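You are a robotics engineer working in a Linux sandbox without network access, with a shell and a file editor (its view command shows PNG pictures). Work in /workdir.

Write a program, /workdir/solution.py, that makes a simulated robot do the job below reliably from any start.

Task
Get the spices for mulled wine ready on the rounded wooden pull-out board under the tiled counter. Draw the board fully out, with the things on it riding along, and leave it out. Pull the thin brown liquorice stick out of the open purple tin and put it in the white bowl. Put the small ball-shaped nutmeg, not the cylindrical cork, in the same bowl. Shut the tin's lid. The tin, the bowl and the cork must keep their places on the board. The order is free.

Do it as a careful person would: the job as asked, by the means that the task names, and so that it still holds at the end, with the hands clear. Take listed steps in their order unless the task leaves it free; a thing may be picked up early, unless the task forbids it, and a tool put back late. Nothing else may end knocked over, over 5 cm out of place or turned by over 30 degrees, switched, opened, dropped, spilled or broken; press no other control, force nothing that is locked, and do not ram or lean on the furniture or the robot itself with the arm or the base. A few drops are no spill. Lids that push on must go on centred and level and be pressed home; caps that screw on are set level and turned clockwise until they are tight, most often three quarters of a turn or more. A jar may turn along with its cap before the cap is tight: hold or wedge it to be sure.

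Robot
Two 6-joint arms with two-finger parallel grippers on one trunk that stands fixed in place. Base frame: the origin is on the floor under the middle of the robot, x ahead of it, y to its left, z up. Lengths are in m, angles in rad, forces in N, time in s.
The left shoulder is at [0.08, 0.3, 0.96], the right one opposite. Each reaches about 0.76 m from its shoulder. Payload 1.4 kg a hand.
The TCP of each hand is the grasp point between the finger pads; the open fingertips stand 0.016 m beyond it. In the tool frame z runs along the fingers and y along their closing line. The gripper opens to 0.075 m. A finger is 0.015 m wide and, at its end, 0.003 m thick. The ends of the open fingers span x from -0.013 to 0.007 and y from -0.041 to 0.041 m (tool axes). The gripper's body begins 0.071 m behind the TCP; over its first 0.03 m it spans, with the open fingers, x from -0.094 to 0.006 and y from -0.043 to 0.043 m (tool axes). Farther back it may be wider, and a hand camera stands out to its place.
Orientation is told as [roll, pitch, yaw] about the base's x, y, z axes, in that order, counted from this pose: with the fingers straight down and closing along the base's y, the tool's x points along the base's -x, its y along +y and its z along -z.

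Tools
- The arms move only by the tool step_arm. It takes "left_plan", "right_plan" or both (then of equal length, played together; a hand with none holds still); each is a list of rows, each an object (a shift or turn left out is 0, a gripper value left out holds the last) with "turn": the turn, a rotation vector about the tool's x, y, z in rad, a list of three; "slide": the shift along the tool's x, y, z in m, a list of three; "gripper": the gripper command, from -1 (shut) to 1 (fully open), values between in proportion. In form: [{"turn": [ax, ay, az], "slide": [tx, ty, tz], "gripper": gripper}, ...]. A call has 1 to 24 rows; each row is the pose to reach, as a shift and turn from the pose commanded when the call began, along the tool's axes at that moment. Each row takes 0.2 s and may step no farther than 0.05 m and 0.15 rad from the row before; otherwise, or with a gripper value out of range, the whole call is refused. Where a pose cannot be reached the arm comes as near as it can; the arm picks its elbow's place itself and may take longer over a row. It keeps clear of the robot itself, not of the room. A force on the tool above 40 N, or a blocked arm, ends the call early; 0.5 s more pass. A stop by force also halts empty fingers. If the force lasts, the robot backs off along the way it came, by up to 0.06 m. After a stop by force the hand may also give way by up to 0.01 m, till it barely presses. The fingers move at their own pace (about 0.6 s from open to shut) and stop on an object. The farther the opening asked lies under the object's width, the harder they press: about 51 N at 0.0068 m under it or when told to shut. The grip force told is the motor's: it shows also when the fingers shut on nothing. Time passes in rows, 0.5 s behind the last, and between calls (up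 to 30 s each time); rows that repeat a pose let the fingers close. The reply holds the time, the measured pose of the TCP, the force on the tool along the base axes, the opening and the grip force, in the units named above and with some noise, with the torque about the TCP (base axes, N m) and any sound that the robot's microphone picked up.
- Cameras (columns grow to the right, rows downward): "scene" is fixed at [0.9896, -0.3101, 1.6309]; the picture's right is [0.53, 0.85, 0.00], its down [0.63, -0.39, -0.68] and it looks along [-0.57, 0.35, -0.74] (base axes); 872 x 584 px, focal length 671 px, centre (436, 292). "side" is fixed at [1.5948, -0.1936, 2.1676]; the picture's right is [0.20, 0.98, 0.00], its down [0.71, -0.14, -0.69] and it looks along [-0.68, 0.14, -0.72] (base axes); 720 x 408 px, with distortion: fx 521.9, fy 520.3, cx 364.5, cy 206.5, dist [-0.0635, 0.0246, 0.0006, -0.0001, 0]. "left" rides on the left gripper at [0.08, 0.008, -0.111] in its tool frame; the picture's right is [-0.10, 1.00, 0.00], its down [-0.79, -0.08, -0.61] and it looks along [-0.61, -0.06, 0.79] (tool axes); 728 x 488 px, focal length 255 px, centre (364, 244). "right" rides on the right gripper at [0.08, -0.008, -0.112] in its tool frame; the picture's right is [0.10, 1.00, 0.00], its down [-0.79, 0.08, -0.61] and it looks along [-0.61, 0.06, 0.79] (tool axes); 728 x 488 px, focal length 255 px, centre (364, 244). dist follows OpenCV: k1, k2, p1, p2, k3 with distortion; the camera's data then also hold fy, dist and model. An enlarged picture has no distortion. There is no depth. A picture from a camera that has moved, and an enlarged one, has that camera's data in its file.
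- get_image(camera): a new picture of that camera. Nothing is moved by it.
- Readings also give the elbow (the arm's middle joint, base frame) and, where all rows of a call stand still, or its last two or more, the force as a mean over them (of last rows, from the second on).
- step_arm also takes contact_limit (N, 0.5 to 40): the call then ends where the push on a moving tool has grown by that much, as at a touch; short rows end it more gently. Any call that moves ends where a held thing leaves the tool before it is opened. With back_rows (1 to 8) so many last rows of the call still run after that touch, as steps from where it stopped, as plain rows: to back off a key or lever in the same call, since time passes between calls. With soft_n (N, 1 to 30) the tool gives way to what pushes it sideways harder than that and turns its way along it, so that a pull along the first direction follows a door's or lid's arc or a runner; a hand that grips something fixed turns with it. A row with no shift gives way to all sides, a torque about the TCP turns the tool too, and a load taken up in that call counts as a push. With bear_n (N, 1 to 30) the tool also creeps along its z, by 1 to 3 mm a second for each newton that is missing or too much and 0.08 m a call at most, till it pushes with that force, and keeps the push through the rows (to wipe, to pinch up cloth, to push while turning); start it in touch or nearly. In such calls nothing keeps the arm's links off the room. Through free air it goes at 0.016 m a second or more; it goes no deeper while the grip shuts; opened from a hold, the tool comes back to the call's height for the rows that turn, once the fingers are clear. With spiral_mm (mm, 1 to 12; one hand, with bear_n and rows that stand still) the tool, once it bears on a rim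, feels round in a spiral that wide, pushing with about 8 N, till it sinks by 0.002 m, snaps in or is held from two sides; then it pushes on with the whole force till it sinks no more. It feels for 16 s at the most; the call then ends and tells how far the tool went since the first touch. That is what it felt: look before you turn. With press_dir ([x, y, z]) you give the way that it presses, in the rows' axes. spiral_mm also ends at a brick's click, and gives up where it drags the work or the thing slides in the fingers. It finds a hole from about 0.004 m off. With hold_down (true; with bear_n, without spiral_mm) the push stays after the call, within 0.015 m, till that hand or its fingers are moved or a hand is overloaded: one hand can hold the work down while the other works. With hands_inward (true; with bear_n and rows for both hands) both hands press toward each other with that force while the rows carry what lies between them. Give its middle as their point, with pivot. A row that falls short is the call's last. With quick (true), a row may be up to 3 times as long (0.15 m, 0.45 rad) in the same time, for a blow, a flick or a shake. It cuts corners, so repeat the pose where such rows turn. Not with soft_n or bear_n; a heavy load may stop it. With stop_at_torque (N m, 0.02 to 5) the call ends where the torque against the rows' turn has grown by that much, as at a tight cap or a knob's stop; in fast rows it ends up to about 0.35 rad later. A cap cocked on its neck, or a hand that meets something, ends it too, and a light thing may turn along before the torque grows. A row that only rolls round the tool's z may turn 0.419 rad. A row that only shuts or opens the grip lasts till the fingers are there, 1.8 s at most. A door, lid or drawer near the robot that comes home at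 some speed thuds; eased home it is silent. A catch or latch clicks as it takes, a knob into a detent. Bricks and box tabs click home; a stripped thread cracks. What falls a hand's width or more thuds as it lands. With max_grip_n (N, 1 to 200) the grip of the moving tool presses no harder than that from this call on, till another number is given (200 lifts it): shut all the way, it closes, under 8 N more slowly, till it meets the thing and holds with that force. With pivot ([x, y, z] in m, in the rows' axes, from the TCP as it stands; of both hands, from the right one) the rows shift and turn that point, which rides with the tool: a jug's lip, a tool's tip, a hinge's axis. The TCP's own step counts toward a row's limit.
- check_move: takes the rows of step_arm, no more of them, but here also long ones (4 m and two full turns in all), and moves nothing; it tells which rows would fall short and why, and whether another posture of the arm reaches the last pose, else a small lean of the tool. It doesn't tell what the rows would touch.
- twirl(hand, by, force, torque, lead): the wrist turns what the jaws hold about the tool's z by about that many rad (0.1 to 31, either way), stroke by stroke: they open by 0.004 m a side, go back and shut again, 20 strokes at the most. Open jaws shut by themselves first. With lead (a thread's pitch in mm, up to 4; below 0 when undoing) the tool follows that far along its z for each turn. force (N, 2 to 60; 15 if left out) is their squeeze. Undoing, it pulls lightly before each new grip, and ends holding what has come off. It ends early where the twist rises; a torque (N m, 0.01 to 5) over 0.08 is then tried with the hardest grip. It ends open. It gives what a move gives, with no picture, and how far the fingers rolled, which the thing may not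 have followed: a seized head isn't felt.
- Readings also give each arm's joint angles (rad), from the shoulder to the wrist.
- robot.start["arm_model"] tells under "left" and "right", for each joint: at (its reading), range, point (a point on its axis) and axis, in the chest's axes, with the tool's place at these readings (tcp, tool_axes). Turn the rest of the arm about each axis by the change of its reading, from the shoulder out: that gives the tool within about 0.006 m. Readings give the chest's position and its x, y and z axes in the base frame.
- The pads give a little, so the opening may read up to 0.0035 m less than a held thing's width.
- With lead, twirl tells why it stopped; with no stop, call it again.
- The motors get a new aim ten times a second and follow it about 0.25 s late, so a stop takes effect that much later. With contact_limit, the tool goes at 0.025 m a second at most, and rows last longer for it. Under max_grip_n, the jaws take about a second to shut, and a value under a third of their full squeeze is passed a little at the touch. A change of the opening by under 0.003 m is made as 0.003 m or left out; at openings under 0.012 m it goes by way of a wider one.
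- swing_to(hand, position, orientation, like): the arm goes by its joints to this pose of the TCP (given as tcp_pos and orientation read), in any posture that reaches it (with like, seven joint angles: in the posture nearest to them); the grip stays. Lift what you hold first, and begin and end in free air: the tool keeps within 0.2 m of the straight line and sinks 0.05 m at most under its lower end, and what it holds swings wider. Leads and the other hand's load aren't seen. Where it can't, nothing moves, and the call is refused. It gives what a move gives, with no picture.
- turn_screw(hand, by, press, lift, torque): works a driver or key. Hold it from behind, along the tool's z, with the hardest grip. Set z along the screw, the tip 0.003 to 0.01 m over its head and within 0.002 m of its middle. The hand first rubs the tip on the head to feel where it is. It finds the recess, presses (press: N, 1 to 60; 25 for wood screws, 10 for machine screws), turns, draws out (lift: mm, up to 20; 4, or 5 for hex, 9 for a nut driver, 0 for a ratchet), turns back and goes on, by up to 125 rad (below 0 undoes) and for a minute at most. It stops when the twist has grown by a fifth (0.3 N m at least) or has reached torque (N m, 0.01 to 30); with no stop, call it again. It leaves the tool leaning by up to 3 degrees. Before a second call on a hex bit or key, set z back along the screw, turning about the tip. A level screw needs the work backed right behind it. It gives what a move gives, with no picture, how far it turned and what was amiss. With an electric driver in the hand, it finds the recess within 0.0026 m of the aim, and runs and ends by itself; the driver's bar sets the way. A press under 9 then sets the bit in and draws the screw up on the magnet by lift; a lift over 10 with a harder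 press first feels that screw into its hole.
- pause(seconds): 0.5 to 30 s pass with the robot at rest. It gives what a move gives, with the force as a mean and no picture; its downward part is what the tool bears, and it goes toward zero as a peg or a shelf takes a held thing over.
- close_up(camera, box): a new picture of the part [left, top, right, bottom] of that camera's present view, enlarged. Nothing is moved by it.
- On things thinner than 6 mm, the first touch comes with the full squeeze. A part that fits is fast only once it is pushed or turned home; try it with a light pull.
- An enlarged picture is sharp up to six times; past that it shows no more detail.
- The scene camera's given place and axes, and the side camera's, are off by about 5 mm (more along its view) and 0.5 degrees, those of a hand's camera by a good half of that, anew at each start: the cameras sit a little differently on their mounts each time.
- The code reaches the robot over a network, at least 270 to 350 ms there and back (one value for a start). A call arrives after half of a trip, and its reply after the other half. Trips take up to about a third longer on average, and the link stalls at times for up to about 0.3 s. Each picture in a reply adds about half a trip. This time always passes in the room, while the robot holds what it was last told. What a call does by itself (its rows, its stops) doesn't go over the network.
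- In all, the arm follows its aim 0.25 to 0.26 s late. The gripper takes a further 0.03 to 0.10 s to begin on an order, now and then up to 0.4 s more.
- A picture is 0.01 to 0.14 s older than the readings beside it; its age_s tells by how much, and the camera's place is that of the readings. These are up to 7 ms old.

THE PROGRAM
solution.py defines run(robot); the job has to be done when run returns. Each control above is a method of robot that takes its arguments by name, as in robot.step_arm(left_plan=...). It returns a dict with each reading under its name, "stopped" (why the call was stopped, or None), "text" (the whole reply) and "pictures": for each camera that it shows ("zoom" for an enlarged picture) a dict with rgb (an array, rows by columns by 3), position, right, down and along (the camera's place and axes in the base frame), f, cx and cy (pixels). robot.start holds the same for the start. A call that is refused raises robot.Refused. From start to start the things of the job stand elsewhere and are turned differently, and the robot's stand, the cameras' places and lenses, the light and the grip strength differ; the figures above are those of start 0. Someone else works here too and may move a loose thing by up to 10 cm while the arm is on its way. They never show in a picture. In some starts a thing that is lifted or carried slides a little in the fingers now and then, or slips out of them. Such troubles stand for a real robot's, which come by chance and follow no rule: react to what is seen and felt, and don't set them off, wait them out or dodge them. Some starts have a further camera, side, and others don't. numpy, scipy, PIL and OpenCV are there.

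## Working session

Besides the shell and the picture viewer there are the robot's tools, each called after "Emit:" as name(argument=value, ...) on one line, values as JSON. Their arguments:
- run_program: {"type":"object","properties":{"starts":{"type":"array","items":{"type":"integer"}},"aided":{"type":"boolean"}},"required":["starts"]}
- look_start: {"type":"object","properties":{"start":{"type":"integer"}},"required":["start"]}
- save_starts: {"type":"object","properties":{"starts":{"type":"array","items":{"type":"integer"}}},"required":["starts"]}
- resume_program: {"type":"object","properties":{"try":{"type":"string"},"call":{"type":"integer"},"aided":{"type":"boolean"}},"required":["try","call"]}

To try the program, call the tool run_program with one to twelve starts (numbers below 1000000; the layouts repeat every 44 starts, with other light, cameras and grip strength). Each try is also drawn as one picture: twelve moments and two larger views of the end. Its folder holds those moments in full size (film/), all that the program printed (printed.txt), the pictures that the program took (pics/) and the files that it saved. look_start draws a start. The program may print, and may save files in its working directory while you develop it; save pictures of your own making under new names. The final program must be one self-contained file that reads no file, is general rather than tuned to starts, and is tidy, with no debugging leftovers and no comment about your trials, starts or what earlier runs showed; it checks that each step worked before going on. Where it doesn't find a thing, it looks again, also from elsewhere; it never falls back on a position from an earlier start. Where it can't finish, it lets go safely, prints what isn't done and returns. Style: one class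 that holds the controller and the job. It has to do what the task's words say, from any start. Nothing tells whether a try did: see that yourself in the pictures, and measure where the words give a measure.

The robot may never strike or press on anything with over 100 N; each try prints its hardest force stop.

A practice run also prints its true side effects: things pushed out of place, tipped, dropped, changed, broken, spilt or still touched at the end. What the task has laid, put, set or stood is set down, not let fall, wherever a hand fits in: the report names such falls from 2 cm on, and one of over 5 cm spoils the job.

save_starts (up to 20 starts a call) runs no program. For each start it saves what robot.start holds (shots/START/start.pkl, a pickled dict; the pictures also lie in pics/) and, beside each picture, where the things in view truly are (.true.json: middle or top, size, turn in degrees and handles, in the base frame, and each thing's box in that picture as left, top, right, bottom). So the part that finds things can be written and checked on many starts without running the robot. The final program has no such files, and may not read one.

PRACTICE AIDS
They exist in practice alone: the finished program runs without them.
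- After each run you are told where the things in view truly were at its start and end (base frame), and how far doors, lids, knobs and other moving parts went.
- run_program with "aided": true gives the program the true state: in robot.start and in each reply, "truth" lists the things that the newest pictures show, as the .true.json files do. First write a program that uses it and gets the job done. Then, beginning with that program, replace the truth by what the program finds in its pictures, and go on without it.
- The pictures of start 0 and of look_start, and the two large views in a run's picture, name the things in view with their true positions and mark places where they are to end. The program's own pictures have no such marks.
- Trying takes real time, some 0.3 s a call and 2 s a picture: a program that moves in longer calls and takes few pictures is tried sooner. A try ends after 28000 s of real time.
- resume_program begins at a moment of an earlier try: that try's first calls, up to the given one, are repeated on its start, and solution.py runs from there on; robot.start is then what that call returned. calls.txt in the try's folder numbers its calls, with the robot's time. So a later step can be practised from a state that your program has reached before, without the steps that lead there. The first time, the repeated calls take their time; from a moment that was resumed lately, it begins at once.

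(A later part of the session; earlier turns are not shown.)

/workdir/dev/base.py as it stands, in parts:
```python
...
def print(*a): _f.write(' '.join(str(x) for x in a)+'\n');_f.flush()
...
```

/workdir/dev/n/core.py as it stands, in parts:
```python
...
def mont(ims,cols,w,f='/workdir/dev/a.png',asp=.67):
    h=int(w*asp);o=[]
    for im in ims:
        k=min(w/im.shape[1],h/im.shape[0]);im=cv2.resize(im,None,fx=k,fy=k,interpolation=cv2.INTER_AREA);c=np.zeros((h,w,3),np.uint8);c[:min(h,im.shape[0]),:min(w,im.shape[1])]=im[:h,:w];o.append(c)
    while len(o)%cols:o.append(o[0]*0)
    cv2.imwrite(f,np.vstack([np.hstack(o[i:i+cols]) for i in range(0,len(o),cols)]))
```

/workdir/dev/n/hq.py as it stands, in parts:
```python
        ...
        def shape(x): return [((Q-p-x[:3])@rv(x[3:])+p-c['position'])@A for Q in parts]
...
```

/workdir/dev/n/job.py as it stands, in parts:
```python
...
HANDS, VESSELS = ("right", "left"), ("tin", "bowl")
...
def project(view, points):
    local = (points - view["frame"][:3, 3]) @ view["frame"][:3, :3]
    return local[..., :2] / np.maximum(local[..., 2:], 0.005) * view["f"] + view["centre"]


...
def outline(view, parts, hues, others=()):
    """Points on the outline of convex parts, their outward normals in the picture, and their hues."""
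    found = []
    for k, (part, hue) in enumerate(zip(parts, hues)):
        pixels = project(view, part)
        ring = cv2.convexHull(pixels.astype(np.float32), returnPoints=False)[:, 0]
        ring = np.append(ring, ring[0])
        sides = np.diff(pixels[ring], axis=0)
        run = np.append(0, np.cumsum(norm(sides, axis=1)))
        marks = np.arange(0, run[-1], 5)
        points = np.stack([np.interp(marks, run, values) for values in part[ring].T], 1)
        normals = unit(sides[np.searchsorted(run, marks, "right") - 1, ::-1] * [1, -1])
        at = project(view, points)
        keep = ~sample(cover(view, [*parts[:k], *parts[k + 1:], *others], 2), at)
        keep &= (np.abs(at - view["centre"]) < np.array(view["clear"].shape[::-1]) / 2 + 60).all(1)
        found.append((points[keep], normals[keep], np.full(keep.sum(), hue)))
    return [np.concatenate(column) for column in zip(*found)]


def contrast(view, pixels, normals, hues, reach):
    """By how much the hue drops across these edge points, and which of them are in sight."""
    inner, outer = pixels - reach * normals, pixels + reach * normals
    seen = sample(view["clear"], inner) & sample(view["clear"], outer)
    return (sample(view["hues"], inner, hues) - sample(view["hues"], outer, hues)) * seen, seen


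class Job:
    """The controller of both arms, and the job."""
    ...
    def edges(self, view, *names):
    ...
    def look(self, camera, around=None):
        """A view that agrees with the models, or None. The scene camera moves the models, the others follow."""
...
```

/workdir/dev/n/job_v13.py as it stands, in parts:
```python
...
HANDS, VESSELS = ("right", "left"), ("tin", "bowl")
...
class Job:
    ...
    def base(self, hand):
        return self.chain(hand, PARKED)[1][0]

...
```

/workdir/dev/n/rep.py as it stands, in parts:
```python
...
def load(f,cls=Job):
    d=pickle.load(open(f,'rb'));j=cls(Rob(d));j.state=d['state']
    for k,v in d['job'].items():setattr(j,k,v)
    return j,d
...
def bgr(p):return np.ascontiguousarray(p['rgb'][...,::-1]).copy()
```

View /workdir/runs/059_start123/film.png

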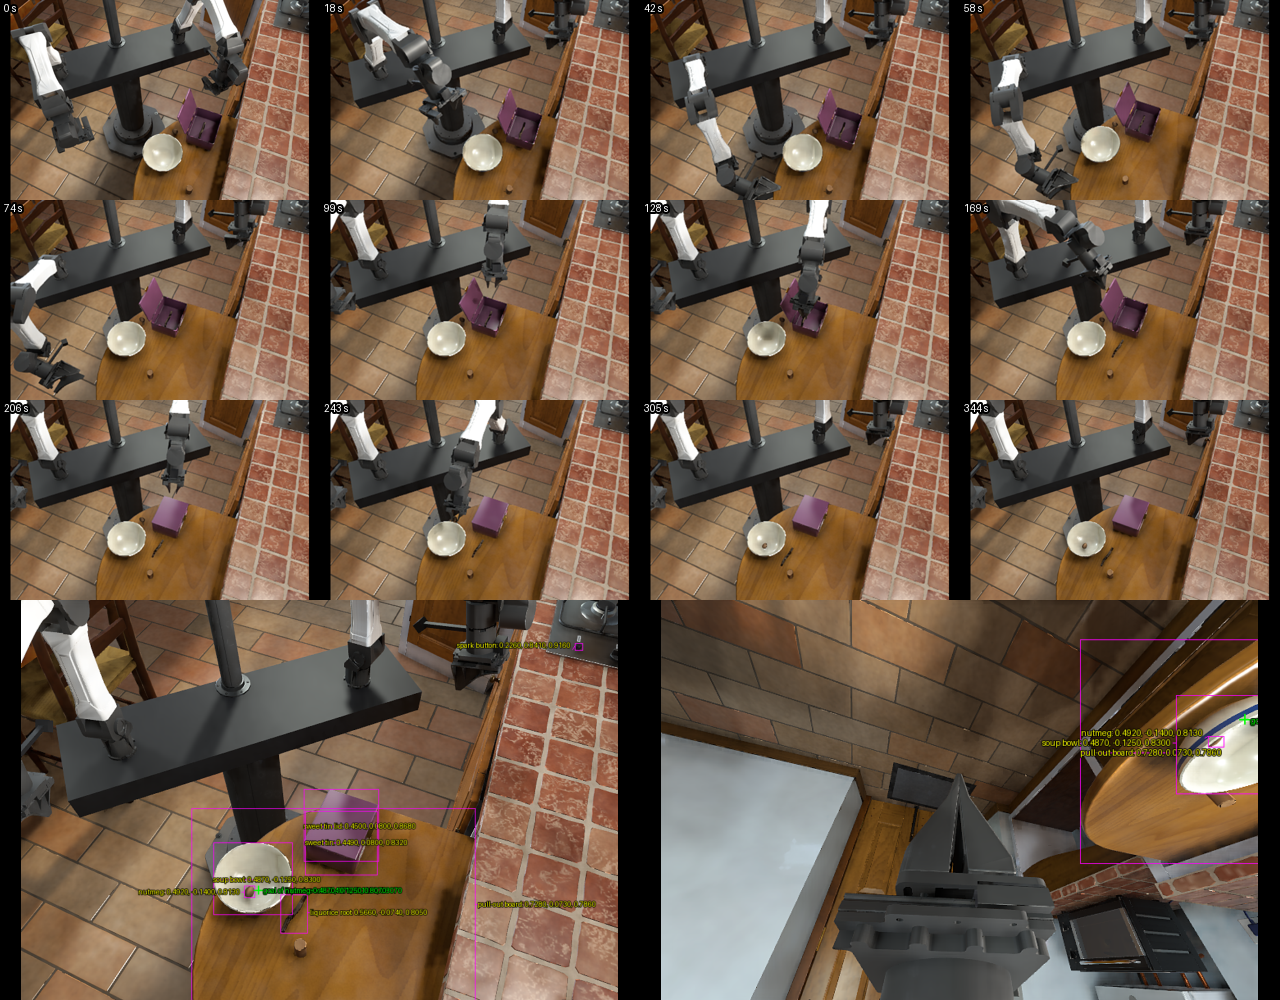

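```bash
cd /workdir/runs; grep -vE 'look#|bowlplan left -inf' 059_start121/log.txt | cut -c1-150 | sed -n 188,320p; cd ../dev/n; cat mv.py; cat rep.py; cat s2.py
```

```text
334 631.6   grip left 0.000 -> 0.0092 F [ 3.  -1.7  4.5]
334 631.6   grasp miss [-0.1 -1.4 -2.7] [0.6 0.  0. ]
336 634.9  > put_down left
336 634.9   bowlplan right -inf
336 634.9   bowlplan right -inf
336 634.9   bowlplan right -inf
336 634.9   bowlplan right -inf
336 634.9   bowlplan right -inf
336 634.9   bowlplan right -inf
336 634.9   bowlplan right -inf
336 634.9   bowlplan right 1
336 634.9   relay -574
342 652.8   travel left gap 44 (ends 53 50) miss [-0.9  0.3  2.4]
347 659.0   grip left 0.023 -> 0.0232 F [ 4.4 -2.1  4.2]
348 661.0  > locate stick
349 661.0     rec stick board nears:0.54 tin:0.00 bow:0.00 boa:0.54 err [-4.  1.  0.] dyaw -2 
349 661.0  > pick stick
349 661.0   plan right stick board 14 tilt 14
349 661.0   bowlplan right -inf
349 661.0   plan left stick board 14 tilt 14
357 679.4   grip right 0.026 -> 0.0260 F [-2.5 -0.9 -0.4]
357 679.4   plan right stick board 14 tilt 14
360 685.6     rec stick board nears:0.59 tin:0.00 bow:0.00 boa:0.59 err [-2. -2.  0.] dyaw -1 
366 696.2   press 2 d [ 0.3  0.2 -8.5] tips 798.5 F [ 2.1 -0.8  4.5]
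367 698.4   grip right 0.000 -> 0.0091 F [2.8 0.9 4.7]
367 698.4   grasp miss [-0.5 -0.2  2.2] [-0.  -0.3  0.1]
369 702.1  > put_down right
369 702.1   bowlplan right -inf
369 702.1   relay -752
370 706.3   travel right gap 50 (ends 50 50) miss [0.7 0.2 0.9]
375 713.1   grip right 0.023 -> 0.0230 F [-2.5 -1.4  0.7]
376 715.2  > locate stick
377 715.2     rec stick board nears:0.60 tin:0.00 bow:0.00 boa:0.60 err [-2. -2.  0.] dyaw 1 
377 715.2  > pick stick
377 715.2   plan right stick board 14 tilt 14
377 715.2   bowlplan right -inf
377 715.2   plan left stick board 14 tilt 14
378 717.7   grip right 0.026 -> 0.0260 F [ 0.7  0.6 -1.3]
378 717.7   plan right stick board 14 tilt 14
380 720.9     rec stick board nears:0.60 tin:0.00 bow:0.00 boa:0.60 err [-2. -2.  0.] dyaw 0 
385 730.2   press 2 d [-1.2 -0.3 -7.1] tips 798.0 F [2.9 1.4 4.6]
386 732.4   grip right 0.000 -> 0.0092 F [0.9 1.1 3.8]
386 732.4   grasp miss [1.7 0.7 1.3] [-0.2  0.1  0.3]
388 736.0  > put_down right
388 736.0   bowlplan right -inf
388 736.0   relay -955
389 740.0   travel right gap 51 (ends 51 51) miss [ 1.  -0.1  4.6]
395 747.8   grip right 0.023 -> 0.0232 F [ 0.4 -0.2  0.4]
396 750.0  > let_go
396 750.0  > draw_board
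400 759.2  > keep_bowl
406 770.3   grip right 0.032 -> 0.0322 F [0.  0.6 0.4]
408 777.1   travel right gap 20 (ends 55 20) miss [-2.5 -3.2 10. ]
417 788.9   grip right 0.000 -> 0.0048 F [ 0.9 -0.2  1.3]
424 799.0   grip right 0.032 -> 0.0317 F [ 2.7  0.9 -1. ]
425 800.9  > keep_bowl
427 807.5   travel right gap 23 (ends 23 168) miss [-0.2 -2.8  0.5]
428 807.5  > locate stick
429 807.5     rec stick board nears:0.60 tin:0.00 bow:0.03 boa:0.60 err [-1. -3.  0.] dyaw 0 
429 807.5  > shut_lid
430 807.5   lid#82 0 -0.0
430 807.5  > locate nutmeg
431 807.5     rec nutmeg bowl nearn:0.57 tin:0.00 bow:0.56 boa:0.25 err [  2. -14.   9.] 
431 807.5  > locate stick
432 807.5     rec stick board nears:0.60 tin:0.00 bow:-0.10 boa:0.60 err [-0. -3.  0.] dyaw 0 
432 807.5  > pick stick
432 807.5   plan right stick board 14 tilt 14
432 807.5   bowlplan right 3
432 807.5   plan left stick board 14 tilt 14
437 822.2   grip right 0.026 -> 0.0257 F [-5.8 -4.1 -1.5]
437 822.2   plan right stick board 14 tilt 14
440 828.4     rec stick board nears:0.59 tin:0.00 bow:0.00 boa:0.59 err [-2. -2.  0.] dyaw -0 
446 839.0   press 2 d [-0.5 -0.4 -7.1] tips 798.9 F [0.3 1.  4.5]
447 841.0   grip right 0.000 -> 0.0091 F [-4.2 -2.7  3.3]
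447 841.0   grasp miss [-0.4  1.5  1.8] [-0.   0.4  0.2]
449 844.6  > put_down right
449 844.6   bowlplan right 3
453 856.5   travel right gap 32 (ends 49 32) miss [ 1.8 -0.4  4. ]
458 863.1   grip right 0.023 -> 0.0232 F [-2.  -0.6 -0.1]
459 865.2  > locate stick
460 865.2     rec stick bowl nears:0.39 tin:-0.01 bow:0.39 boa:0.33 err [-4. -5.  8.] dyaw 2 
463 873.5  PRINT Done.
463 873.5  cpu 132
# true displacements of things between the logged views
import pickle,glob,sys
import numpy as np
for pat in sys.argv[1:]:
 for r in sorted(glob.glob('/workdir/runs/'+pat)):
  last={};o=[]
  for f in sorted(glob.glob(r+'/v*.pkl')):
    d=pickle.load(open(f,'rb'));T=d['T']
    for n in ('sweet tin','soup bowl','cork','nutmeg','liquorice root'):
        if n in d['fresh'] and 'pull-out board' in T:
            b=T['pull-out board'].get('now',.05);c=np.array(T[n]['centre'][:2])+(b-.05)*np.array([1,1])/2**.5
            if n in last and .004<np.linalg.norm(c-last[n])<.11 and abs(T[n]['centre'][2]-last[n+'z'])<.003 and not(n[0] in 'nl' and T[n]['centre'][2]>.812): o.append('%s %s t%.0f %s'%(f[-7:-4],n[-6:],d['state']['time_s'],((c-last[n])*1e3).round()))
            last[n]=c;last[n+'z']=T[n]['centre'][2]
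  print(r[14:],*o,sep=' | ')
# replay helpers
from job import *
import job,pickle,sys,glob,copy
from core import mont
np.set_printoptions(precision=1,suppress=True,linewidth=220)
class Rob:
    Refused=KeyError
    def __init__(s,d):
        s.start=copy.deepcopy(d['start'])
        for c,p in s.start['pictures'].items(): p['rgb']=np.zeros(p['rgb'],np.uint8)
        s.pic=dict(d['pic'],rgb=cv2.imdecode(d['pic']['rgb'],1))
    def get_image(s,camera):return dict(pictures={camera:s.pic})
    def close_up(s,camera,box):return dict(pictures=dict(zoom=s.pic))
def load(f,cls=Job):
    d=pickle.load(open(f,'rb'));j=cls(Rob(d));j.state=d['state']
    for k,v in d['job'].items():setattr(j,k,v)
    return j,d
def wire(im,v,parts,c=(0,255,0)):
    for p in parts:
        p=p[(p-v['frame'][:3,3])@v['frame'][:3,2]>.005]
        if len(p)>2:cv2.polylines(im,[cv2.convexHull(np.round(project(v,p)).astype(np.int32))],True,c,1)
    return im
def bgr(p):return np.ascontiguousarray(p['rgb'][...,::-1]).copy()
from rep import *
ims=[]
for a in sys.argv[2:]:
    r,k=a.split(':');j,d=load('/workdir/runs/%s/v%03d.pkl'%(r,int(k)))
    im=bgr(j.robot.pic)
    v=j.look(d['camera'],d['around'])
    if v is not None:
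        wire(im,v,j.parts('tin','bowl'))
        for n,f in j.things.items():
            for p in project(v,apply(f,j.spine(n))):cv2.circle(im,tuple(int(x) for x in p),1,(0,0,255),-1)
    cv2.putText(im,a+' '+d['camera'],(4,24),0,.7,(0,255,255),2);ims.append(im)
c=int(sys.argv[1]);mont(ims,c,min(728,1500//c))
```

```bash
cd /workdir/dev/n; export OMP_NUM_THREADS=1 OPENBLAS_NUM_THREADS=1; python3 mv.py '059_*'
```

```text
059_start114 | 031 e root t290 [ 7. 81.]
059_start120 | 016 et tin t129 [ 5. -2.]
059_start121 | 012 p bowl t79 [60. 21.] | 080 p bowl t808 [-59. -33.]
059_start123 | 015 et tin t130 [5. 2.] | 034 et tin t296 [-6.  5.] | 034 e root t296 [ 16. -52.]
059_start129 | 015 et tin t128 [6. 1.] | 036 e root t339 [-18.  71.]
059_start43
059_start78 | 015 et tin t133 [6. 1.]
059_start79
059_start80
059_start82
059_start84
059_start85
```

```bash
cd /workdir/runs; grep -nE 'look#(1[0-9]|2[0-9]|3[0-9]|7[6-9]|8[0-2]) |ride' 059_start121/log.txt | cut -c1-130; cd ../dev/n; export OMP_NUM_THREADS=1 OPENBLAS_NUM_THREADS=1; python3 s2.py 3 059_start121:12 059_start121:13 059_start121:14 059_start123:18 059_start123:32 059_start123:34
```

```text
12: 18  28.2   look#10 right 161/180 OK d [2.  4.8 0.1] [-0.1  0.5 -0.1] err [ 0.5  0.3 -0.3 -1.3  1.6 -1. ] [ 5.   3.2 -0.8]
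13: 19  28.2   look#11 right 166/187 OK d [ 0.1  0.1 -0. ] [-0.  0.  0.] err [ 0.5  0.3 -0.3 -1.2  1.6 -1. ] [ 5.3  3.2 -0.7]
19: 53  79.0   ride#12 [-107.4 -108.4    0. ] [-109.7 -109.5    0. ] 0.2
21: 57  89.4   look#13 scene 0/60 True dtin [-0.   0.1] off [11.9  2.8]
23: 58  89.4   look#14 scene 3/75 True dtin [0.1 0. ] off [12.   2.9]
30: 62  99.8   look#15 left 112/118 OK d [10.9  4.1  3.6] [-0.9 -0.8  0.1] err [-0.7  0.  -0.3 -0.9 -0.6 -0.2] [5.3 2.6 0.5]
31: 64 102.9   look#16 left 108/125 OK d [-0.6 -2.3  1.4] [-0.6 -0.4 -0.1] err [-0.2  0.1 -0.4 -1.3 -0.5  0.2] [5.6 5.  0.9]
34: 68 112.5   look#17 left 195/228 OK d [-0.6  0.8 -4.6] [0.8 0.4 0.8] err [ 0.1  0.7 -0.8 -0.9  0.5  0.8] [6.  5.4 1.2]
45: 82 141.8   look#18 scene 0/60 True dtin [ 0.2 -0.2] off [12.2  2.7]
46: 83 141.8   look#19 left 137/147 OK d [-0.3 -1.5 -0.1] [-0.  -0.5 -1.1] err [ 0.3  0.3 -0.2 -1.1  0.6 -0.3] [7.2 4.9 1.1]
49: 88 150.6   look#20 left 137/141 OK d [ 0.1  0.3 -0.5] [ 0.1 -0.1 -0.2] err [ 0.3  0.3 -0.1 -1.2  0.8 -0.4] [7.2 4.8 1.1]
53: 96 169.4   look#22 right 131/143 OK d [-0.2 -1.   1.2] [-0.4 -0.2  0.1] err [ 0.7  0.2 -0.4 -0.9  2.  -1.2] [ 6.2  2.4 -0.5]
60:111 203.2   look#24 scene 33/60 True dtin [0.  0.1] off [11.9  5.3]
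62:112 203.2   look#25 side 101/128 True dtin [0. 0.] off [11.9  5.3]
64:116 213.8   look#26 right 155/173 OK d [-1.8  1.3 -0.9] [0.1 0.2 0. ] err [ 0.9  0.5 -0.5 -1.   1.9 -1. ] [5.3 1.7 0.3]
71:123 229.5   look#27 left 119/143 OK d [-0.6  0.7 -0.6] [-0.1  0.3  0.5] err [ 0.2  0.2 -0.  -1.   0.8  0.1] [7.2 4.5 0.7]
74:127 237.0   look#28 left 71/74 OK d [-1.4 -1.5  0.2] [-0.2  0.2 -0.2] err [ 0.3  0.2  0.  -0.9  0.5  0. ] [6.8 3.9 1.1]
77:130 242.1   look#29 left 79/84 OK d [0.3 0.3 0.4] [ 0.  -0.1  0.2] err [ 0.2  0.2  0.1 -1.   0.7  0.1] [6.8 3.8 1.2]
94:142 268.3   look#30 scene 0/60 True dtin [ 0.1 -0.2] off [12.   5.1]
95:143 268.3   look#31 left 50/60 OK d [0.3 1.  0. ] [ 0.1 -0.   0.3] err [ 0.2  0.2  0.  -0.9  0.8  0.3] [6.7 3.8 1.2]
98:149 277.7   look#32 left 31/60 NOMATCH d [0. 0. 0.] [ 0. -0. -0.] err [ 0.2  0.2  0.  -0.9  0.8  0.3] [6.7 3.8 1.2]
105:155 292.8   look#33 right 178/247 OK d [ 0.8  0.1 -0.1] [-0.2 -0.2 -0.1] err [ 0.9  0.5 -0.4 -1.2  2.2 -1.1] [5.3 2.3 0.6]
108:160 302.4   look#34 right 90/97 OK d [-1.3  1.2 -1.7] [-0.1  0.3  0.4] err [ 0.9  0.8 -0.6 -1.2  1.9 -1.4] [4.2 2.9 0.8]
116:174 330.9   look#35 scene 0/60 True dtin [0. 0.] off [12.   5.1]
117:175 330.9   look#36 right 155/237 OK d [ 2.8 -1.5  1. ] [ 0.1 -0.5 -0.4] err [ 0.9  0.9 -0.6 -1.7  2.2 -1.1] [5.2 1.5 0.9]
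120:183 345.3   look#37 right 154/231 OK d [ 0.3 -1.  -0.9] [-0.2  0.  -0.1] err [ 0.8  0.9 -0.6 -1.7  2.4 -1.2] [5.4 1.5 0.7]
122:187 355.0   look#38 scene 0/60 True dtin [0.  0.1] off [12.1  5.2]
125:188 355.0   look#39 scene 0/60 True dtin [-0.1  0.2] off [11.9  5.4]
372:401 759.2   look#76 scene 0/60 True dtin [-0.  0.] off [12.2  5.3]
373:405 767.9   look#77 right 189/246 OK d [-0.4  0.2  0.1] [-0.1  0.   0. ] err [ 0.9  0.9 -1.2 -0.6  2.5 -0.9] [ 5.6  2.3 -0.2]
376:410 778.2   look#78 scene 0/60 True dtin [-0.5  0.6] off [11.7  5.9]
377:411 778.2   look#79 right 111/130 OK d [1.1 0.1 0.5] [ 0.2 -0.2 -0.2] err [ 0.9  0.9 -1.3 -0.8  2.4 -0.7] [ 5.8  2.  -0.2]
382:428 807.5   look#80 scene 0/60 True dtin [ 0.4 -0.7] off [12.1  5.2]
384:429 807.5   look#81 scene 41/60 True dtin [-0.   0.1] off [12.1  5.3]
```

View /workdir/dev/a.png

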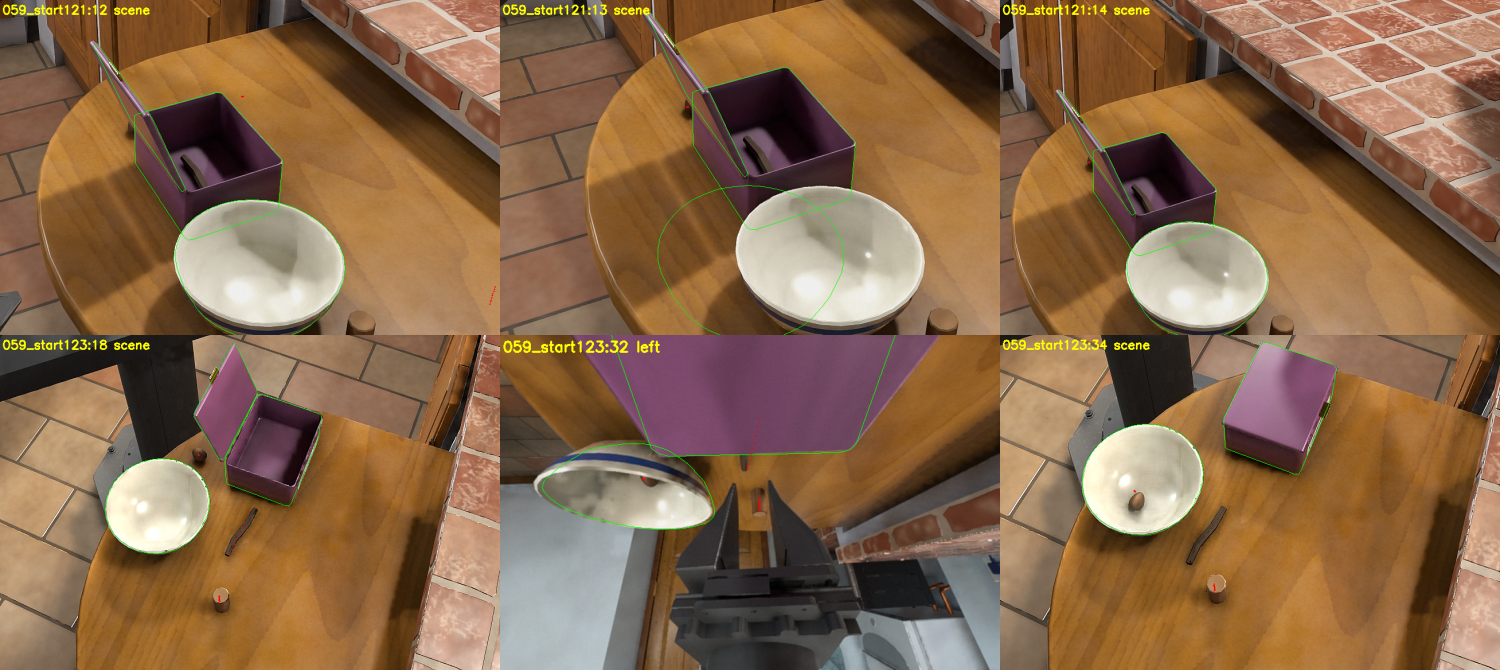

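```bash
cd /workdir/dev/n; export OMP_NUM_THREADS=1 OPENBLAS_NUM_THREADS=1; cat > u1.py <<'E'
from rep import *
class J(Job):
    def align(s,*a):
        r=Job.align(s,*a);s.L.append('%d/%d'%r[2:]);return r
for a in sys.argv[1:]:
    r,k=a.split(':');j,d=load('/workdir/runs/%s/v%03d.pkl'%(r,int(k)),J);j.L=[]
    b=j.frames['bowl'].copy();v=j.look(d['camera'],d['around'])
    print(a,*j.L,(j.frames['bowl']-b)[:3,3]*1e3)
    e=j.edges(v,'bowl');dr,seen=contrast(v,project(v,e[0]),e[1],e[2],2);print(len(e[0]),seen.sum(),np.round(dr*100).astype(int))
E
python3 u1.py 059_start121:12 059_start121:13 059_start121:14 059_start121:18 059_start121:24 059_start121:38
```

```text
059_start121:12 0/156 0/156 2/147 1/139 6/155 78/160 9/142 2/150 0/148 8/136 0/152 2/153 8/136 0/159 0/159 0/118 0/165 0/155 0/145 1/162 3/149 0/155 9/165 2/147 0/139 12/160 6/165 0/149 118/164 28/172 36/150 11/144 9/141 9/134 0/143 0/154 0/124 0/121 1/141 0/79 0/156 1/168 2/153 7/158 0/163 1/171 15/185 13/174 0/168 91/172 23/182 28/164 0/63 7/63 43/60 52/60 0/73 11/76 11/91 11/79 9/62 46/60 27/60 45/60 0/60 2/60 2/93 11/112 11/71 32/60 [-47.1 -86.    0. ]
19 19 [58 57 54 54 51 51 50 50 51 51 50 48 50 47 49 49 49 48 48]
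059_start121:13 140/183 0/60 0/60 0/60 0/60 0/60 0/60 9/60 0/60 0/60 0/60 0/60 0/60 0/60 9/60 23/60 0/60 0/60 0/60 [0. 0. 0.]
8 8 [ 1 -2  1  2  1  1  2 -2]
059_start121:14 105/146 0/60 39/60 49/60 0/60 39/60 35/60 36/60 32/60 0/60 2/60 0/60 24/60 41/60 35/60 42/60 10/69 0/62 1/69 [59.8 22.6  0. ]
39 39 [35 18 11 12 29 35 30 39 52 59 59 57 56 53 51 50 50 49 49 49 50 50 47 45 44 46 45 44 44 48 47 46 45 43 41 41 39 39 38]
059_start121:18 142/183 8/60 8/60 0/60 0/60 0/60 22/60 31/60 24/60 12/60 0/60 0/60 0/60 0/60 26/60 0/60 37/60 16/60 0/60 [-0.1 -0.   0. ]
8 8 [61 59 54 55 54 52 52 50]
059_start121:24 101/106 31/60 31/60 39/60 54/60 59/60 48/60 45/60 43/60 32/60 36/60 43/60 25/60 41/60 65/69 0/72 52/61 39/60 0/60 [-0.3  0.3  0. ]
39 39 [41  7  5  4 17 21 14 23 40 44 46 56 55 54 52 52 49 50 52 51 53 51 49 50 48 48 48 49 48 50 51 51 49 46 44 44 43 42 45]
059_start121:38 127/132 0/60 0/60 0/60 0/60 0/60 0/60 2/60 8/60 0/60 0/60 0/60 0/60 0/60 0/60 1/60 1/60 0/60 0/60 [0. 0. 0.]
0 0 []
```

```bash
cd /workdir/dev/n; export OMP_NUM_THREADS=1 OPENBLAS_NUM_THREADS=1; python3 - <<'E'
s=open('job.py').read()
a='''        keep &= (np.abs(at - view["centre"]) < np.array(view["clear"].shape[::-1]) / 2 + 60).all(1)
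'''
assert a in s
s=s.replace(a,'''        keep &= (np.abs(at - middle) < middle + 60).all(1)
''')
a='''    found = []
    for k, (part, hue) in enumerate(zip(parts, hues)):
'''
assert a in s
s=s.replace(a,'''    found, middle = [], np.array(view["clear"].shape[::-1]) / 2
    for k, (part, hue) in enumerate(zip(parts, hues)):
''')
open('job.py','w').write(s)
E
python3 u1.py 059_start121:13 059_start121:14 059_start121:18 059_start121:24 059_start121:38 058_start85:10 | cut -c1-200 | grep start; cat ev11.py; cat sv.py; cat exs.py; ls /workdir/runs | sed 's/_.*//' | uniq -c | tail -22; df -h /workdir | tail -1
```

```text
059_start121:13 140/194 20/103 84/123 106/150 3/95 100/145 78/121 67/103 72/97 21/98 19/120 2/102 2/105 112/139 87/128 67/94 39/98 88/97 2/185 [60.5 22.4  0. ]
059_start121:14 105/146 2/96 69/93 83/112 3/72 81/107 66/90 33/98 56/73 3/102 16/93 17/120 0/72 94/113 70/95 31/90 30/73 9/91 18/123 [60.4 22.6  0. ]
059_start121:18 151/193 80/118 [ 0.  -0.2  0. ]
059_start121:24 101/106 65/88 [ 0.2 -0.1  0. ]
059_start121:38 160/165 86/139 [ 0.3 -0.1  0. ]
058_start85:10 1/183 10/183 0/191 33/174 135/182 48/190 48/174 138/180 56/200 30/170 4/182 1/201 3/179 0/187 2/196 3/179 0/183 2/192 0/176 0/178 1/187 0/171 2/176 0/187 0/169 133/178 7/184 32/171 137/
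from rep import *
class J(Job):
    def align(s,*a):
        r=Job.align(s,*a);s.all.append(r[2:]);return r
    def fit(s,v,n,*a):
        s.all=[];r=Job.fit(s,v,n,*a);s.o.append('%s %s %d/%d'%(n,r,*max(s.all)));return r
for k in sys.argv[2:]:
    j,d=load('/workdir/runs/%s/v%03d.pkl'%(sys.argv[1],int(k)),J);j.o=[]
    b=np.array(d['T']['soup bowl']['centre'][:2]);e0=j.frames['bowl'][:2,3]-b
    j.look('scene',d['around']);print(k,d['caller'][-3:-2],*j.o,'bowl error before',e0*1e3,'after',(j.frames['bowl'][:2,3]-b)*1e3)
# replays the survey on the pictures of an unaided try
from job import *
import pickle,json,sys,glob,copy
from core import mont
from rep import wire
np.set_printoptions(precision=3,suppress=True,linewidth=200)
def pic(f):
    d=json.load(open(f[:-4]+'.json'));d['rgb']=cv2.imread(f)[...,::-1].copy();return d
class Rob:
    Refused=KeyError
    def __init__(s,run):
        n=int(run.split('start')[1]);s.start=pickle.load(open('/workdir/shots/%d/start.pkl'%n,'rb'))
        s.z=[pic(f) for f in sorted(glob.glob('/workdir/runs/%s/pics/*_zoom.png'%run))[:2]]
    def close_up(s,camera,box):
        s.last=min(s.z,key=lambda p:norm(np.array(p['position'])-s.start['pictures'][camera]['position']));return dict(pictures=dict(zoom=s.last))
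class J(Job):
    ims=[]
    def play(s,hand,path,pace):
        q=np.array(s.state[hand+'_joint angles']);q[JOINTS]=path[-1];s.state=dict(s.state,**{hand+'_joint angles':q})
    def align(s,*a):
        r=Job.align(s,*a);s.al.append(r[2:]);return r
    al=[]
    def fit(s,view,name,g,sp,least=.45):
        s.al=[];r=Job.fit(s,view,name,g,sp,least)
        print(name,r,least,' '.join('%d/%d'%x for x in s.al),s.frames[name][:2,3] if r else '', '%.0f'%np.degrees(np.arctan2(*s.frames[name][1::-1,0])) if r else '')
        im=np.ascontiguousarray(s.robot.last['rgb'][...,::-1]).copy();im[~view['clear']]//=2
        wire(im,view,s.parts('tin','bowl','counter','board'));cv2.putText(im,name+' '+str(r),(4,24),0,.8,(0,255,255),2);s.ims.append(im);return r
if __name__=='__main__':
    j=J(Rob(sys.argv[1]));print(j.survey());mont(j.ims[:9],3,560)
# practice only: the survey alone, and each find from each camera against the truth
from wrap import *
class S(Logged):
    all=[]
    def align(s,*a):
        r=Logged.align(s,*a);s.all.append(r[2:]);return r
    def fit(s,*a):
        s.all=[];return Job.fit(s,*a)
    def rel(s,name):return (inv(pose(s.frames['tin'][:3,3])@turn(Z,np.radians(-135)))@s.frames[name])[:3,3]
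    def true_board(s):
        T=s.robot.T;tf=pose([*T['sweet tin']['centre'][:2],.8])@turn(Z,np.radians(-135))
        return apply(inv(tf),np.array([[*T['pull-out board']['centre'][:2],.8]]))[0]+[.108,0,0]
    def find_vessels(s,c):
        r=Job.find_vessels(s,c);T=s.robot.T
        s.out.append('V%s:%s'%(c[:2],'%.0f/%.0f'%(1e3*norm(s.off()),1e3*norm(s.frames['bowl'][:2,3]-T['soup bowl']['centre'][:2]-s.off()[:2])) if r else 'NO'));return r
    def find_counter(s,c):
        r=Job.find_counter(s,c);s.out.append('C%s:%s(%d/%d)'%(c[:2],'%.0f'%(1e3*(s.true_board()-s.rel('counter'))[0]) if r else 'NO',*max(s.all)));return r
    def find_board(s,c,side=0.):
        r=Job.find_board(s,c,side);s.out.append('B%s:%s(%d/%d)'%(c[:2],'%.0f,%.0f'%tuple((s.rel('board')-s.true_board())[:2]*1e3) if r else 'NO',*max(s.all)));return r
def run(robot):
    j=S(robot);j.out=[]
    for h in HANDS:j.centre_camera(h)
    ok=j.survey();j.out.append('|')
    if ok:
        keep=dict(j.frames)
        j.find_counter('side');j.frames=dict(keep);j.find_board('side');j.frames=dict(keep);j.find_board('right');j.park()
    j.find_vessels('side')
    builtins.print(ok,*j.out)

def run2(robot):
    j=S(robot);j.out=[]
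    for h in HANDS:j.centre_camera(h)
    ok=j.survey();keep=dict(j.frames);peer=j.peer
    for name,off in (('A',0*X),('B',0.1*keep['tin'][:3,0]-0.03*Z)):
        j.out.append('| '+name);j.peer=lambda h,t,s:peer(h,t+off,s)
        for h in HANDS:
            for side in (0.,-.6,.6):
                j.frames=dict(keep)
                try:j.find_board(h,side)
                except RuntimeError as e:j.out.append(str(e))
    j.frames=dict(keep);j.park()
    builtins.print(ok,*j.out)
      1 037
      1 038
      1 039
      1 040
      1 041
      1 042
      1 043
     12 044
     12 045
      1 046
      1 047
      1 048
      1 049
      1 050
      1 051
     12 052
     12 053
      6 055
     12 056
      6 057
     12 058
     12 059
/dev/vda        252G   13G   70G  15% /
```

```bash
cd /workdir/dev/n; export OMP_NUM_THREADS=1 OPENBLAS_NUM_THREADS=1; cat > u2.py <<'E'
# fixed-camera looks: hits/seen and errors, old against new
from rep import *
import job_v13,time
def mk(base):
    class J(base):
        def align(s,*a):
            r=base.align(s,*a);s.L.append(r[2:]);return r
        def seek(s,v,n):
            k=len(s.L);r=base.seek(s,v,n);del s.L[k:];s.sk.append((n,r));return r
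    return J
C={'old':mk(job_v13.Job),'new':mk(Job)}
out=[]
for pat in sys.argv[2:]:
  for r in sorted(glob.glob('/workdir/runs/'+pat)):
    for f in sorted(glob.glob(r+'/v*.pkl')):
        d=pickle.load(open(f,'rb'))
        if d['camera'] in HANDS or 'look' not in d['caller'] or 'board' not in d['job']['frames']:continue
        o=dict(f=f[14:],cam=d['camera'],caller=d['caller'])
        for k,c in C.items():
            j,_=load(f,c);j.L=[];j.sk=[];v=j.look(d['camera'],d['around']);T=d['T']
            e=lambda n,t:(j.frames[n][:2,3]-T[t]['centre'][:2]) if t in d['fresh'] else np.full(2,np.nan)
            o[k]=dict(L=j.L,sk=j.sk,tin=e('tin','sweet tin'),bowl=e('bowl','soup bowl'),ok=v is not None)
        out.append(o)
pickle.dump(out,open(sys.argv[1],'wb'))
E
time timeout 570 python3 u2.py u2a.pkl '059_*'
cat > u3.py <<'E'
import pickle,sys,numpy as np,collections
np.set_printoptions(precision=2,suppress=True,linewidth=200)
O=sum((pickle.load(open(f,'rb')) for f in sys.argv[1:]),[])
S=[o for o in O if o['cam']=='scene']
for k in('old','new'):
    print(k,len(S),collections.Counter(x for o in S for x in o[k]['sk']))
    for i,n in enumerate(('tin','bowl')):
        print('  ',n,'ratio',np.percentile([o[k]['L'][i][0]/o[k]['L'][i][1] for o in S],[1,3,10,25,50]),'seen',np.percentile([o[k]['L'][i][1] for o in S],[1,10,50]))
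    e=np.array([np.linalg.norm(o[k]['bowl']-o[k]['tin']) for o in S]);print('   bowl-tin err',np.nanpercentile(e*1e3,[50,90,97,100]))
    D=[o for o in O if o['cam']=='side'];print('   side',[('%d/%d'%o[k]['L'][0]) for o in D])
for o in S:
    if o['new']['sk']:print(o['f'],o['caller'][-4:-2],o['old']['L'],o['old']['sk'],o['new']['L'],o['new']['sk'],(o['new']['bowl']-o['new']['tin'])*1e3)
E
python3 u3.py u2a.pkl
```

```text
old 219 Counter({('bowl', np.False_): 32, ('bowl', np.True_): 18, ('tin', np.True_): 15, ('tin', np.False_): 1})
   tin ratio [0.46 0.48 0.61 0.69 0.77] seen [ 60.54 114.6  158.  ]
   bowl ratio [0.   0.   0.1  0.61 0.92] seen [60. 60. 94.]
   bowl-tin err [3.1  4.33 5.03 5.9 ]
   side ['89/121', '103/122', '111/161', '132/163', '101/128', '133/140', '85/85', '116/116', '120/127', '105/124', '139/161', '152/167', '114/133', '143/148', '155/157']
new 219 Counter({('tin', np.True_): 15, ('bowl', np.False_): 10, ('bowl', np.True_): 8, ('tin', np.False_): 1})
   tin ratio [0.47 0.48 0.6  0.68 0.75] seen [ 69.36 128.8  175.  ]
   bowl ratio [0.42 0.45 0.56 0.68 0.88] seen [ 83.72 102.   141.  ]
   bowl-tin err [3.42 4.58 5.58 6.41]
   side ['89/121', '103/122', '111/161', '132/163', '101/128', '133/140', '85/85', '116/116', '120/127', '105/124', '139/161', '173/192', '165/187', '143/148', '155/157']
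059_start120/v036.pkl ['run', 'persist'] [(np.int64(133), np.int64(134)), (np.int64(28), 60)] [('bowl', np.True_)] [(np.int64(158), np.int64(185)), (np.int64(105), np.int64(192))] [('bowl', np.True_)] [nan nan]
059_start120/v040.pkl ['bring', 'locate'] [(np.int64(132), np.int64(134)), (np.int64(28), 60)] [('bowl', np.True_)] [(np.int64(152), np.int64(185)), (np.int64(105), np.int64(192))] [('bowl', np.True_)] [nan nan]
059_start120/v041.pkl ['bring', 'locate'] [(np.int64(132), np.int64(134)), (np.int64(28), 60)] [('bowl', np.True_)] [(np.int64(155), np.int64(185)), (np.int64(105), np.int64(192))] [('bowl', np.True_)] [nan nan]
059_start121/v013.pkl ['run', 'persist'] [(np.int64(140), np.int64(183)), (np.int64(0), 60)] [('bowl', np.False_)] [(np.int64(140), np.int64(194)), (np.int64(20), np.int64(103))] [('bowl', np.True_)] [nan nan]
059_start121/v014.pkl ['bring', 'locate'] [(np.int64(105), np.int64(146)), (np.int64(0), 60)] [('bowl', np.True_)] [(np.int64(105), np.int64(146)), (np.int64(2), np.int64(96))] [('bowl', np.True_)] [nan nan]
059_start121/v035.pkl ['bring', 'put_down'] [(np.int64(5), 60), (np.int64(0), 60)] [('tin', np.False_), ('bowl', np.False_)] [(np.int64(28), 60), (np.int64(91), np.int64(140))] [('tin', np.False_)] [ 1.33 -4.18]
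059_start121/v087.pkl ['bring', 'put_down'] [(np.int64(50), 60), (np.int64(0), 60)] [('bowl', np.False_)] [(np.int64(75), np.int64(84)), (np.int64(67), np.int64(124))] [('bowl', np.True_)] [ 0.41 -4.35]
059_start43/v006.pkl ['run', 'persist'] [(np.int64(127), np.int64(203)), (np.int64(72), np.int64(74))] [] [(np.int64(127), np.int64(203)), (np.int64(65), np.int64(155))] [('bowl', np.False_)] [-0.9   1.69]
059_start43/v007.pkl ['persist', 'draw_board'] [(np.int64(121), np.int64(184)), (np.int64(68), np.int64(80))] [] [(np.int64(121), np.int64(184)), (np.int64(63), np.int64(141))] [('bowl', np.False_)] [2.72 0.56]
059_start43/v011.pkl ['run', 'persist'] [(np.int64(117), np.int64(215)), (np.int64(45), np.int64(82))] [('tin', np.True_), ('bowl', np.False_)] [(np.int64(117), np.int64(215)), (np.int64(73), np.int64(156))] [('tin', np.True_), ('bowl', np.False_)] [nan nan]
059_start43/v012.pkl ['bring', 'locate'] [(np.int64(103), np.int64(182)), (np.int64(30), np.int64(93))] [('bowl', np.True_)] [(np.int64(103), np.int64(182)), (np.int64(62), np.int64(134))] [('bowl', np.True_)] [nan nan]
059_start43/v015.pkl ['bring', 'put_down'] [(np.int64(94), np.int64(158)), (np.int64(44), np.int64(61))] [] [(np.int64(94), np.int64(158)), (np.int64(70), np.int64(134))] [('bowl', np.True_)] [1.64 4.68]
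059_start43/v021.pkl ['bring', 'locate'] [(np.int64(79), np.int64(149)), (np.int64(44), np.int64(83))] [('tin', np.True_), ('bowl', np.False_)] [(np.int64(79), np.int64(149)), (np.int64(71), np.int64(156))] [('tin', np.True_), ('bowl', np.False_)] [nan nan]
059_start43/v024.pkl ['bring', 'put_down'] [(np.int64(80), np.int64(189)), (np.int64(5), 60)] [('tin', np.True_), ('bowl', np.False_)] [(np.int64(80), np.int64(189)), (np.int64(80), np.int64(144))] [('tin', np.True_)] [-0.35  1.85]
059_start43/v028.pkl ['run', 'persist'] [(np.int64(90), np.int64(193)), (np.int64(6), np.int64(61))] [('tin', np.True_), ('bowl', np.False_)] [(np.int64(90), np.int64(193)), (np.int64(90), np.int64(199))] [('tin', np.True_), ('bowl', np.False_)] [nan nan]
059_start43/v029.pkl ['run', 'persist'] [(np.int64(92), np.int64(193)), (np.int64(6), np.int64(61))] [('tin', np.True_), ('bowl', np.False_)] [(np.int64(92), np.int64(193)), (np.int64(90), np.int64(199))] [('tin', np.True_), ('bowl', np.False_)] [nan nan]
059_start43/v030.pkl ['bring', 'locate'] [(np.int64(88), np.int64(193)), (np.int64(6), np.int64(61))] [('tin', np.True_), ('bowl', np.False_)] [(np.int64(88), np.int64(193)), (np.int64(90), np.int64(199))] [('tin', np.True_), ('bowl', np.False_)] [nan nan]
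059_start43/v032.pkl ['bring', 'locate'] [(np.int64(89), np.int64(189)), (np.int64(9), np.int64(63))] [('tin', np.True_), ('bowl', np.False_)] [(np.int64(89), np.int64(189)), (np.int64(88), np.int64(197))] [('tin', np.True_), ('bowl', np.False_)] [nan nan]
059_start43/v033.pkl ['bring', 'locate'] [(np.int64(88), np.int64(189)), (np.int64(7), np.int64(63))] [('tin', np.True_), ('bowl', np.False_)] [(np.int64(88), np.int64(189)), (np.int64(89), np.int64(197))] [('tin', np.True_), ('bowl', np.False_)] [nan nan]
059_start43/v034.pkl ['run', 'persist'] [(np.int64(90), np.int64(189)), (np.int64(9), np.int64(63))] [('tin', np.True_), ('bowl', np.False_)] [(np.int64(90), np.int64(189)), (np.int64(91), np.int64(197))] [('tin', np.True_), ('bowl', np.False_)] [nan nan]
059_start85/v026.pkl ['bring', 'put_down'] [(np.int64(92), np.int64(176)), (np.int64(43), 60)] [('tin', np.True_)] [(np.int64(92), np.int64(176)), (np.int64(122), np.int64(147))] [('tin', np.True_)] [ 1.02 -0.12]
059_start85/v038.pkl ['bring', 'put_down'] [(np.int64(96), np.int64(175)), (np.int64(44), np.int64(65))] [('tin', np.True_)] [(np.int64(96), np.int64(175)), (np.int64(121), np.int64(164))] [('tin', np.True_)] [ 1.28 -0.33]
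059_start85/v041.pkl ['run', 'persist'] [(np.int64(91), np.int64(175)), (np.int64(19), np.int64(84))] [('tin', np.True_), ('bowl', np.False_)] [(np.int64(91), np.int64(175)), (np.int64(112), np.int64(183))] [('tin', np.True_)] [ 1.23 -0.35]
059_start85/v042.pkl ['run', 'persist'] [(np.int64(92), np.int64(175)), (np.int64(19), np.int64(83))] [('tin', np.True_), ('bowl', np.True_)] [(np.int64(92), np.int64(175)), (np.int64(112), np.int64(182))] [('tin', np.True_)] [ 1.16 -0.27]
059_start85/v046.pkl ['bring', 'locate'] [(np.int64(94), np.int64(176)), (np.int64(17), np.int64(84))] [('tin', np.True_), ('bowl', np.False_)] [(np.int64(94), np.int64(176)), (np.int64(112), np.int64(183))] [('tin', np.True_)] [ 1.09 -0.21]
059_start85/v047.pkl ['run', 'persist'] [(np.int64(88), np.int64(176)), (np.int64(18), np.int64(84))] [('tin', np.True_), ('bowl', np.False_)] [(np.int64(88), np.int64(176)), (np.int64(113), np.int64(183))] [('tin', np.True_)] [ 1.16 -0.28]
real	3m0.375s
user	2m59.847s
sys	0m0.444s
```

```bash
cd /workdir/dev/n; export OMP_NUM_THREADS=1 OPENBLAS_NUM_THREADS=1; cat > u4.py <<'E'
# which outline points count as hits
from rep import *
ims=[]
for a in sys.argv[2:]:
    r,k=a.split(':');j,d=load('/workdir/runs/%s/v%03d.pkl'%(r,int(k)))
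    im=bgr(j.robot.pic);v=j.look(d['camera'],d['around'])
    for n in VESSELS:
        p,nr,h=j.edges(v,n);px=project(v,p);dr=np.max([contrast(v,px+o*nr,nr,h,2)[0] for o in(-2,-1,0,1,2)],0);seen=contrast(v,px,nr,h,2)[1]
        for q,x,s in zip(px,dr,seen):cv2.circle(im,(int(q[0]),int(q[1])),2,(255,0,0) if not s else (0,255,0) if x>.146 else (0,255,255) if x>.08 else (0,0,255),-1)
    cv2.putText(im,a+' '+d['camera'],(4,24),0,.7,(0,255,255),2);ims.append(im)
c=int(sys.argv[1]);mont(ims,c,min(872,1600//c))
E
python3 u4.py 2 059_start43:28 059_start43:6 059_start85:47 059_start120:36
```

```text
(no output)
```

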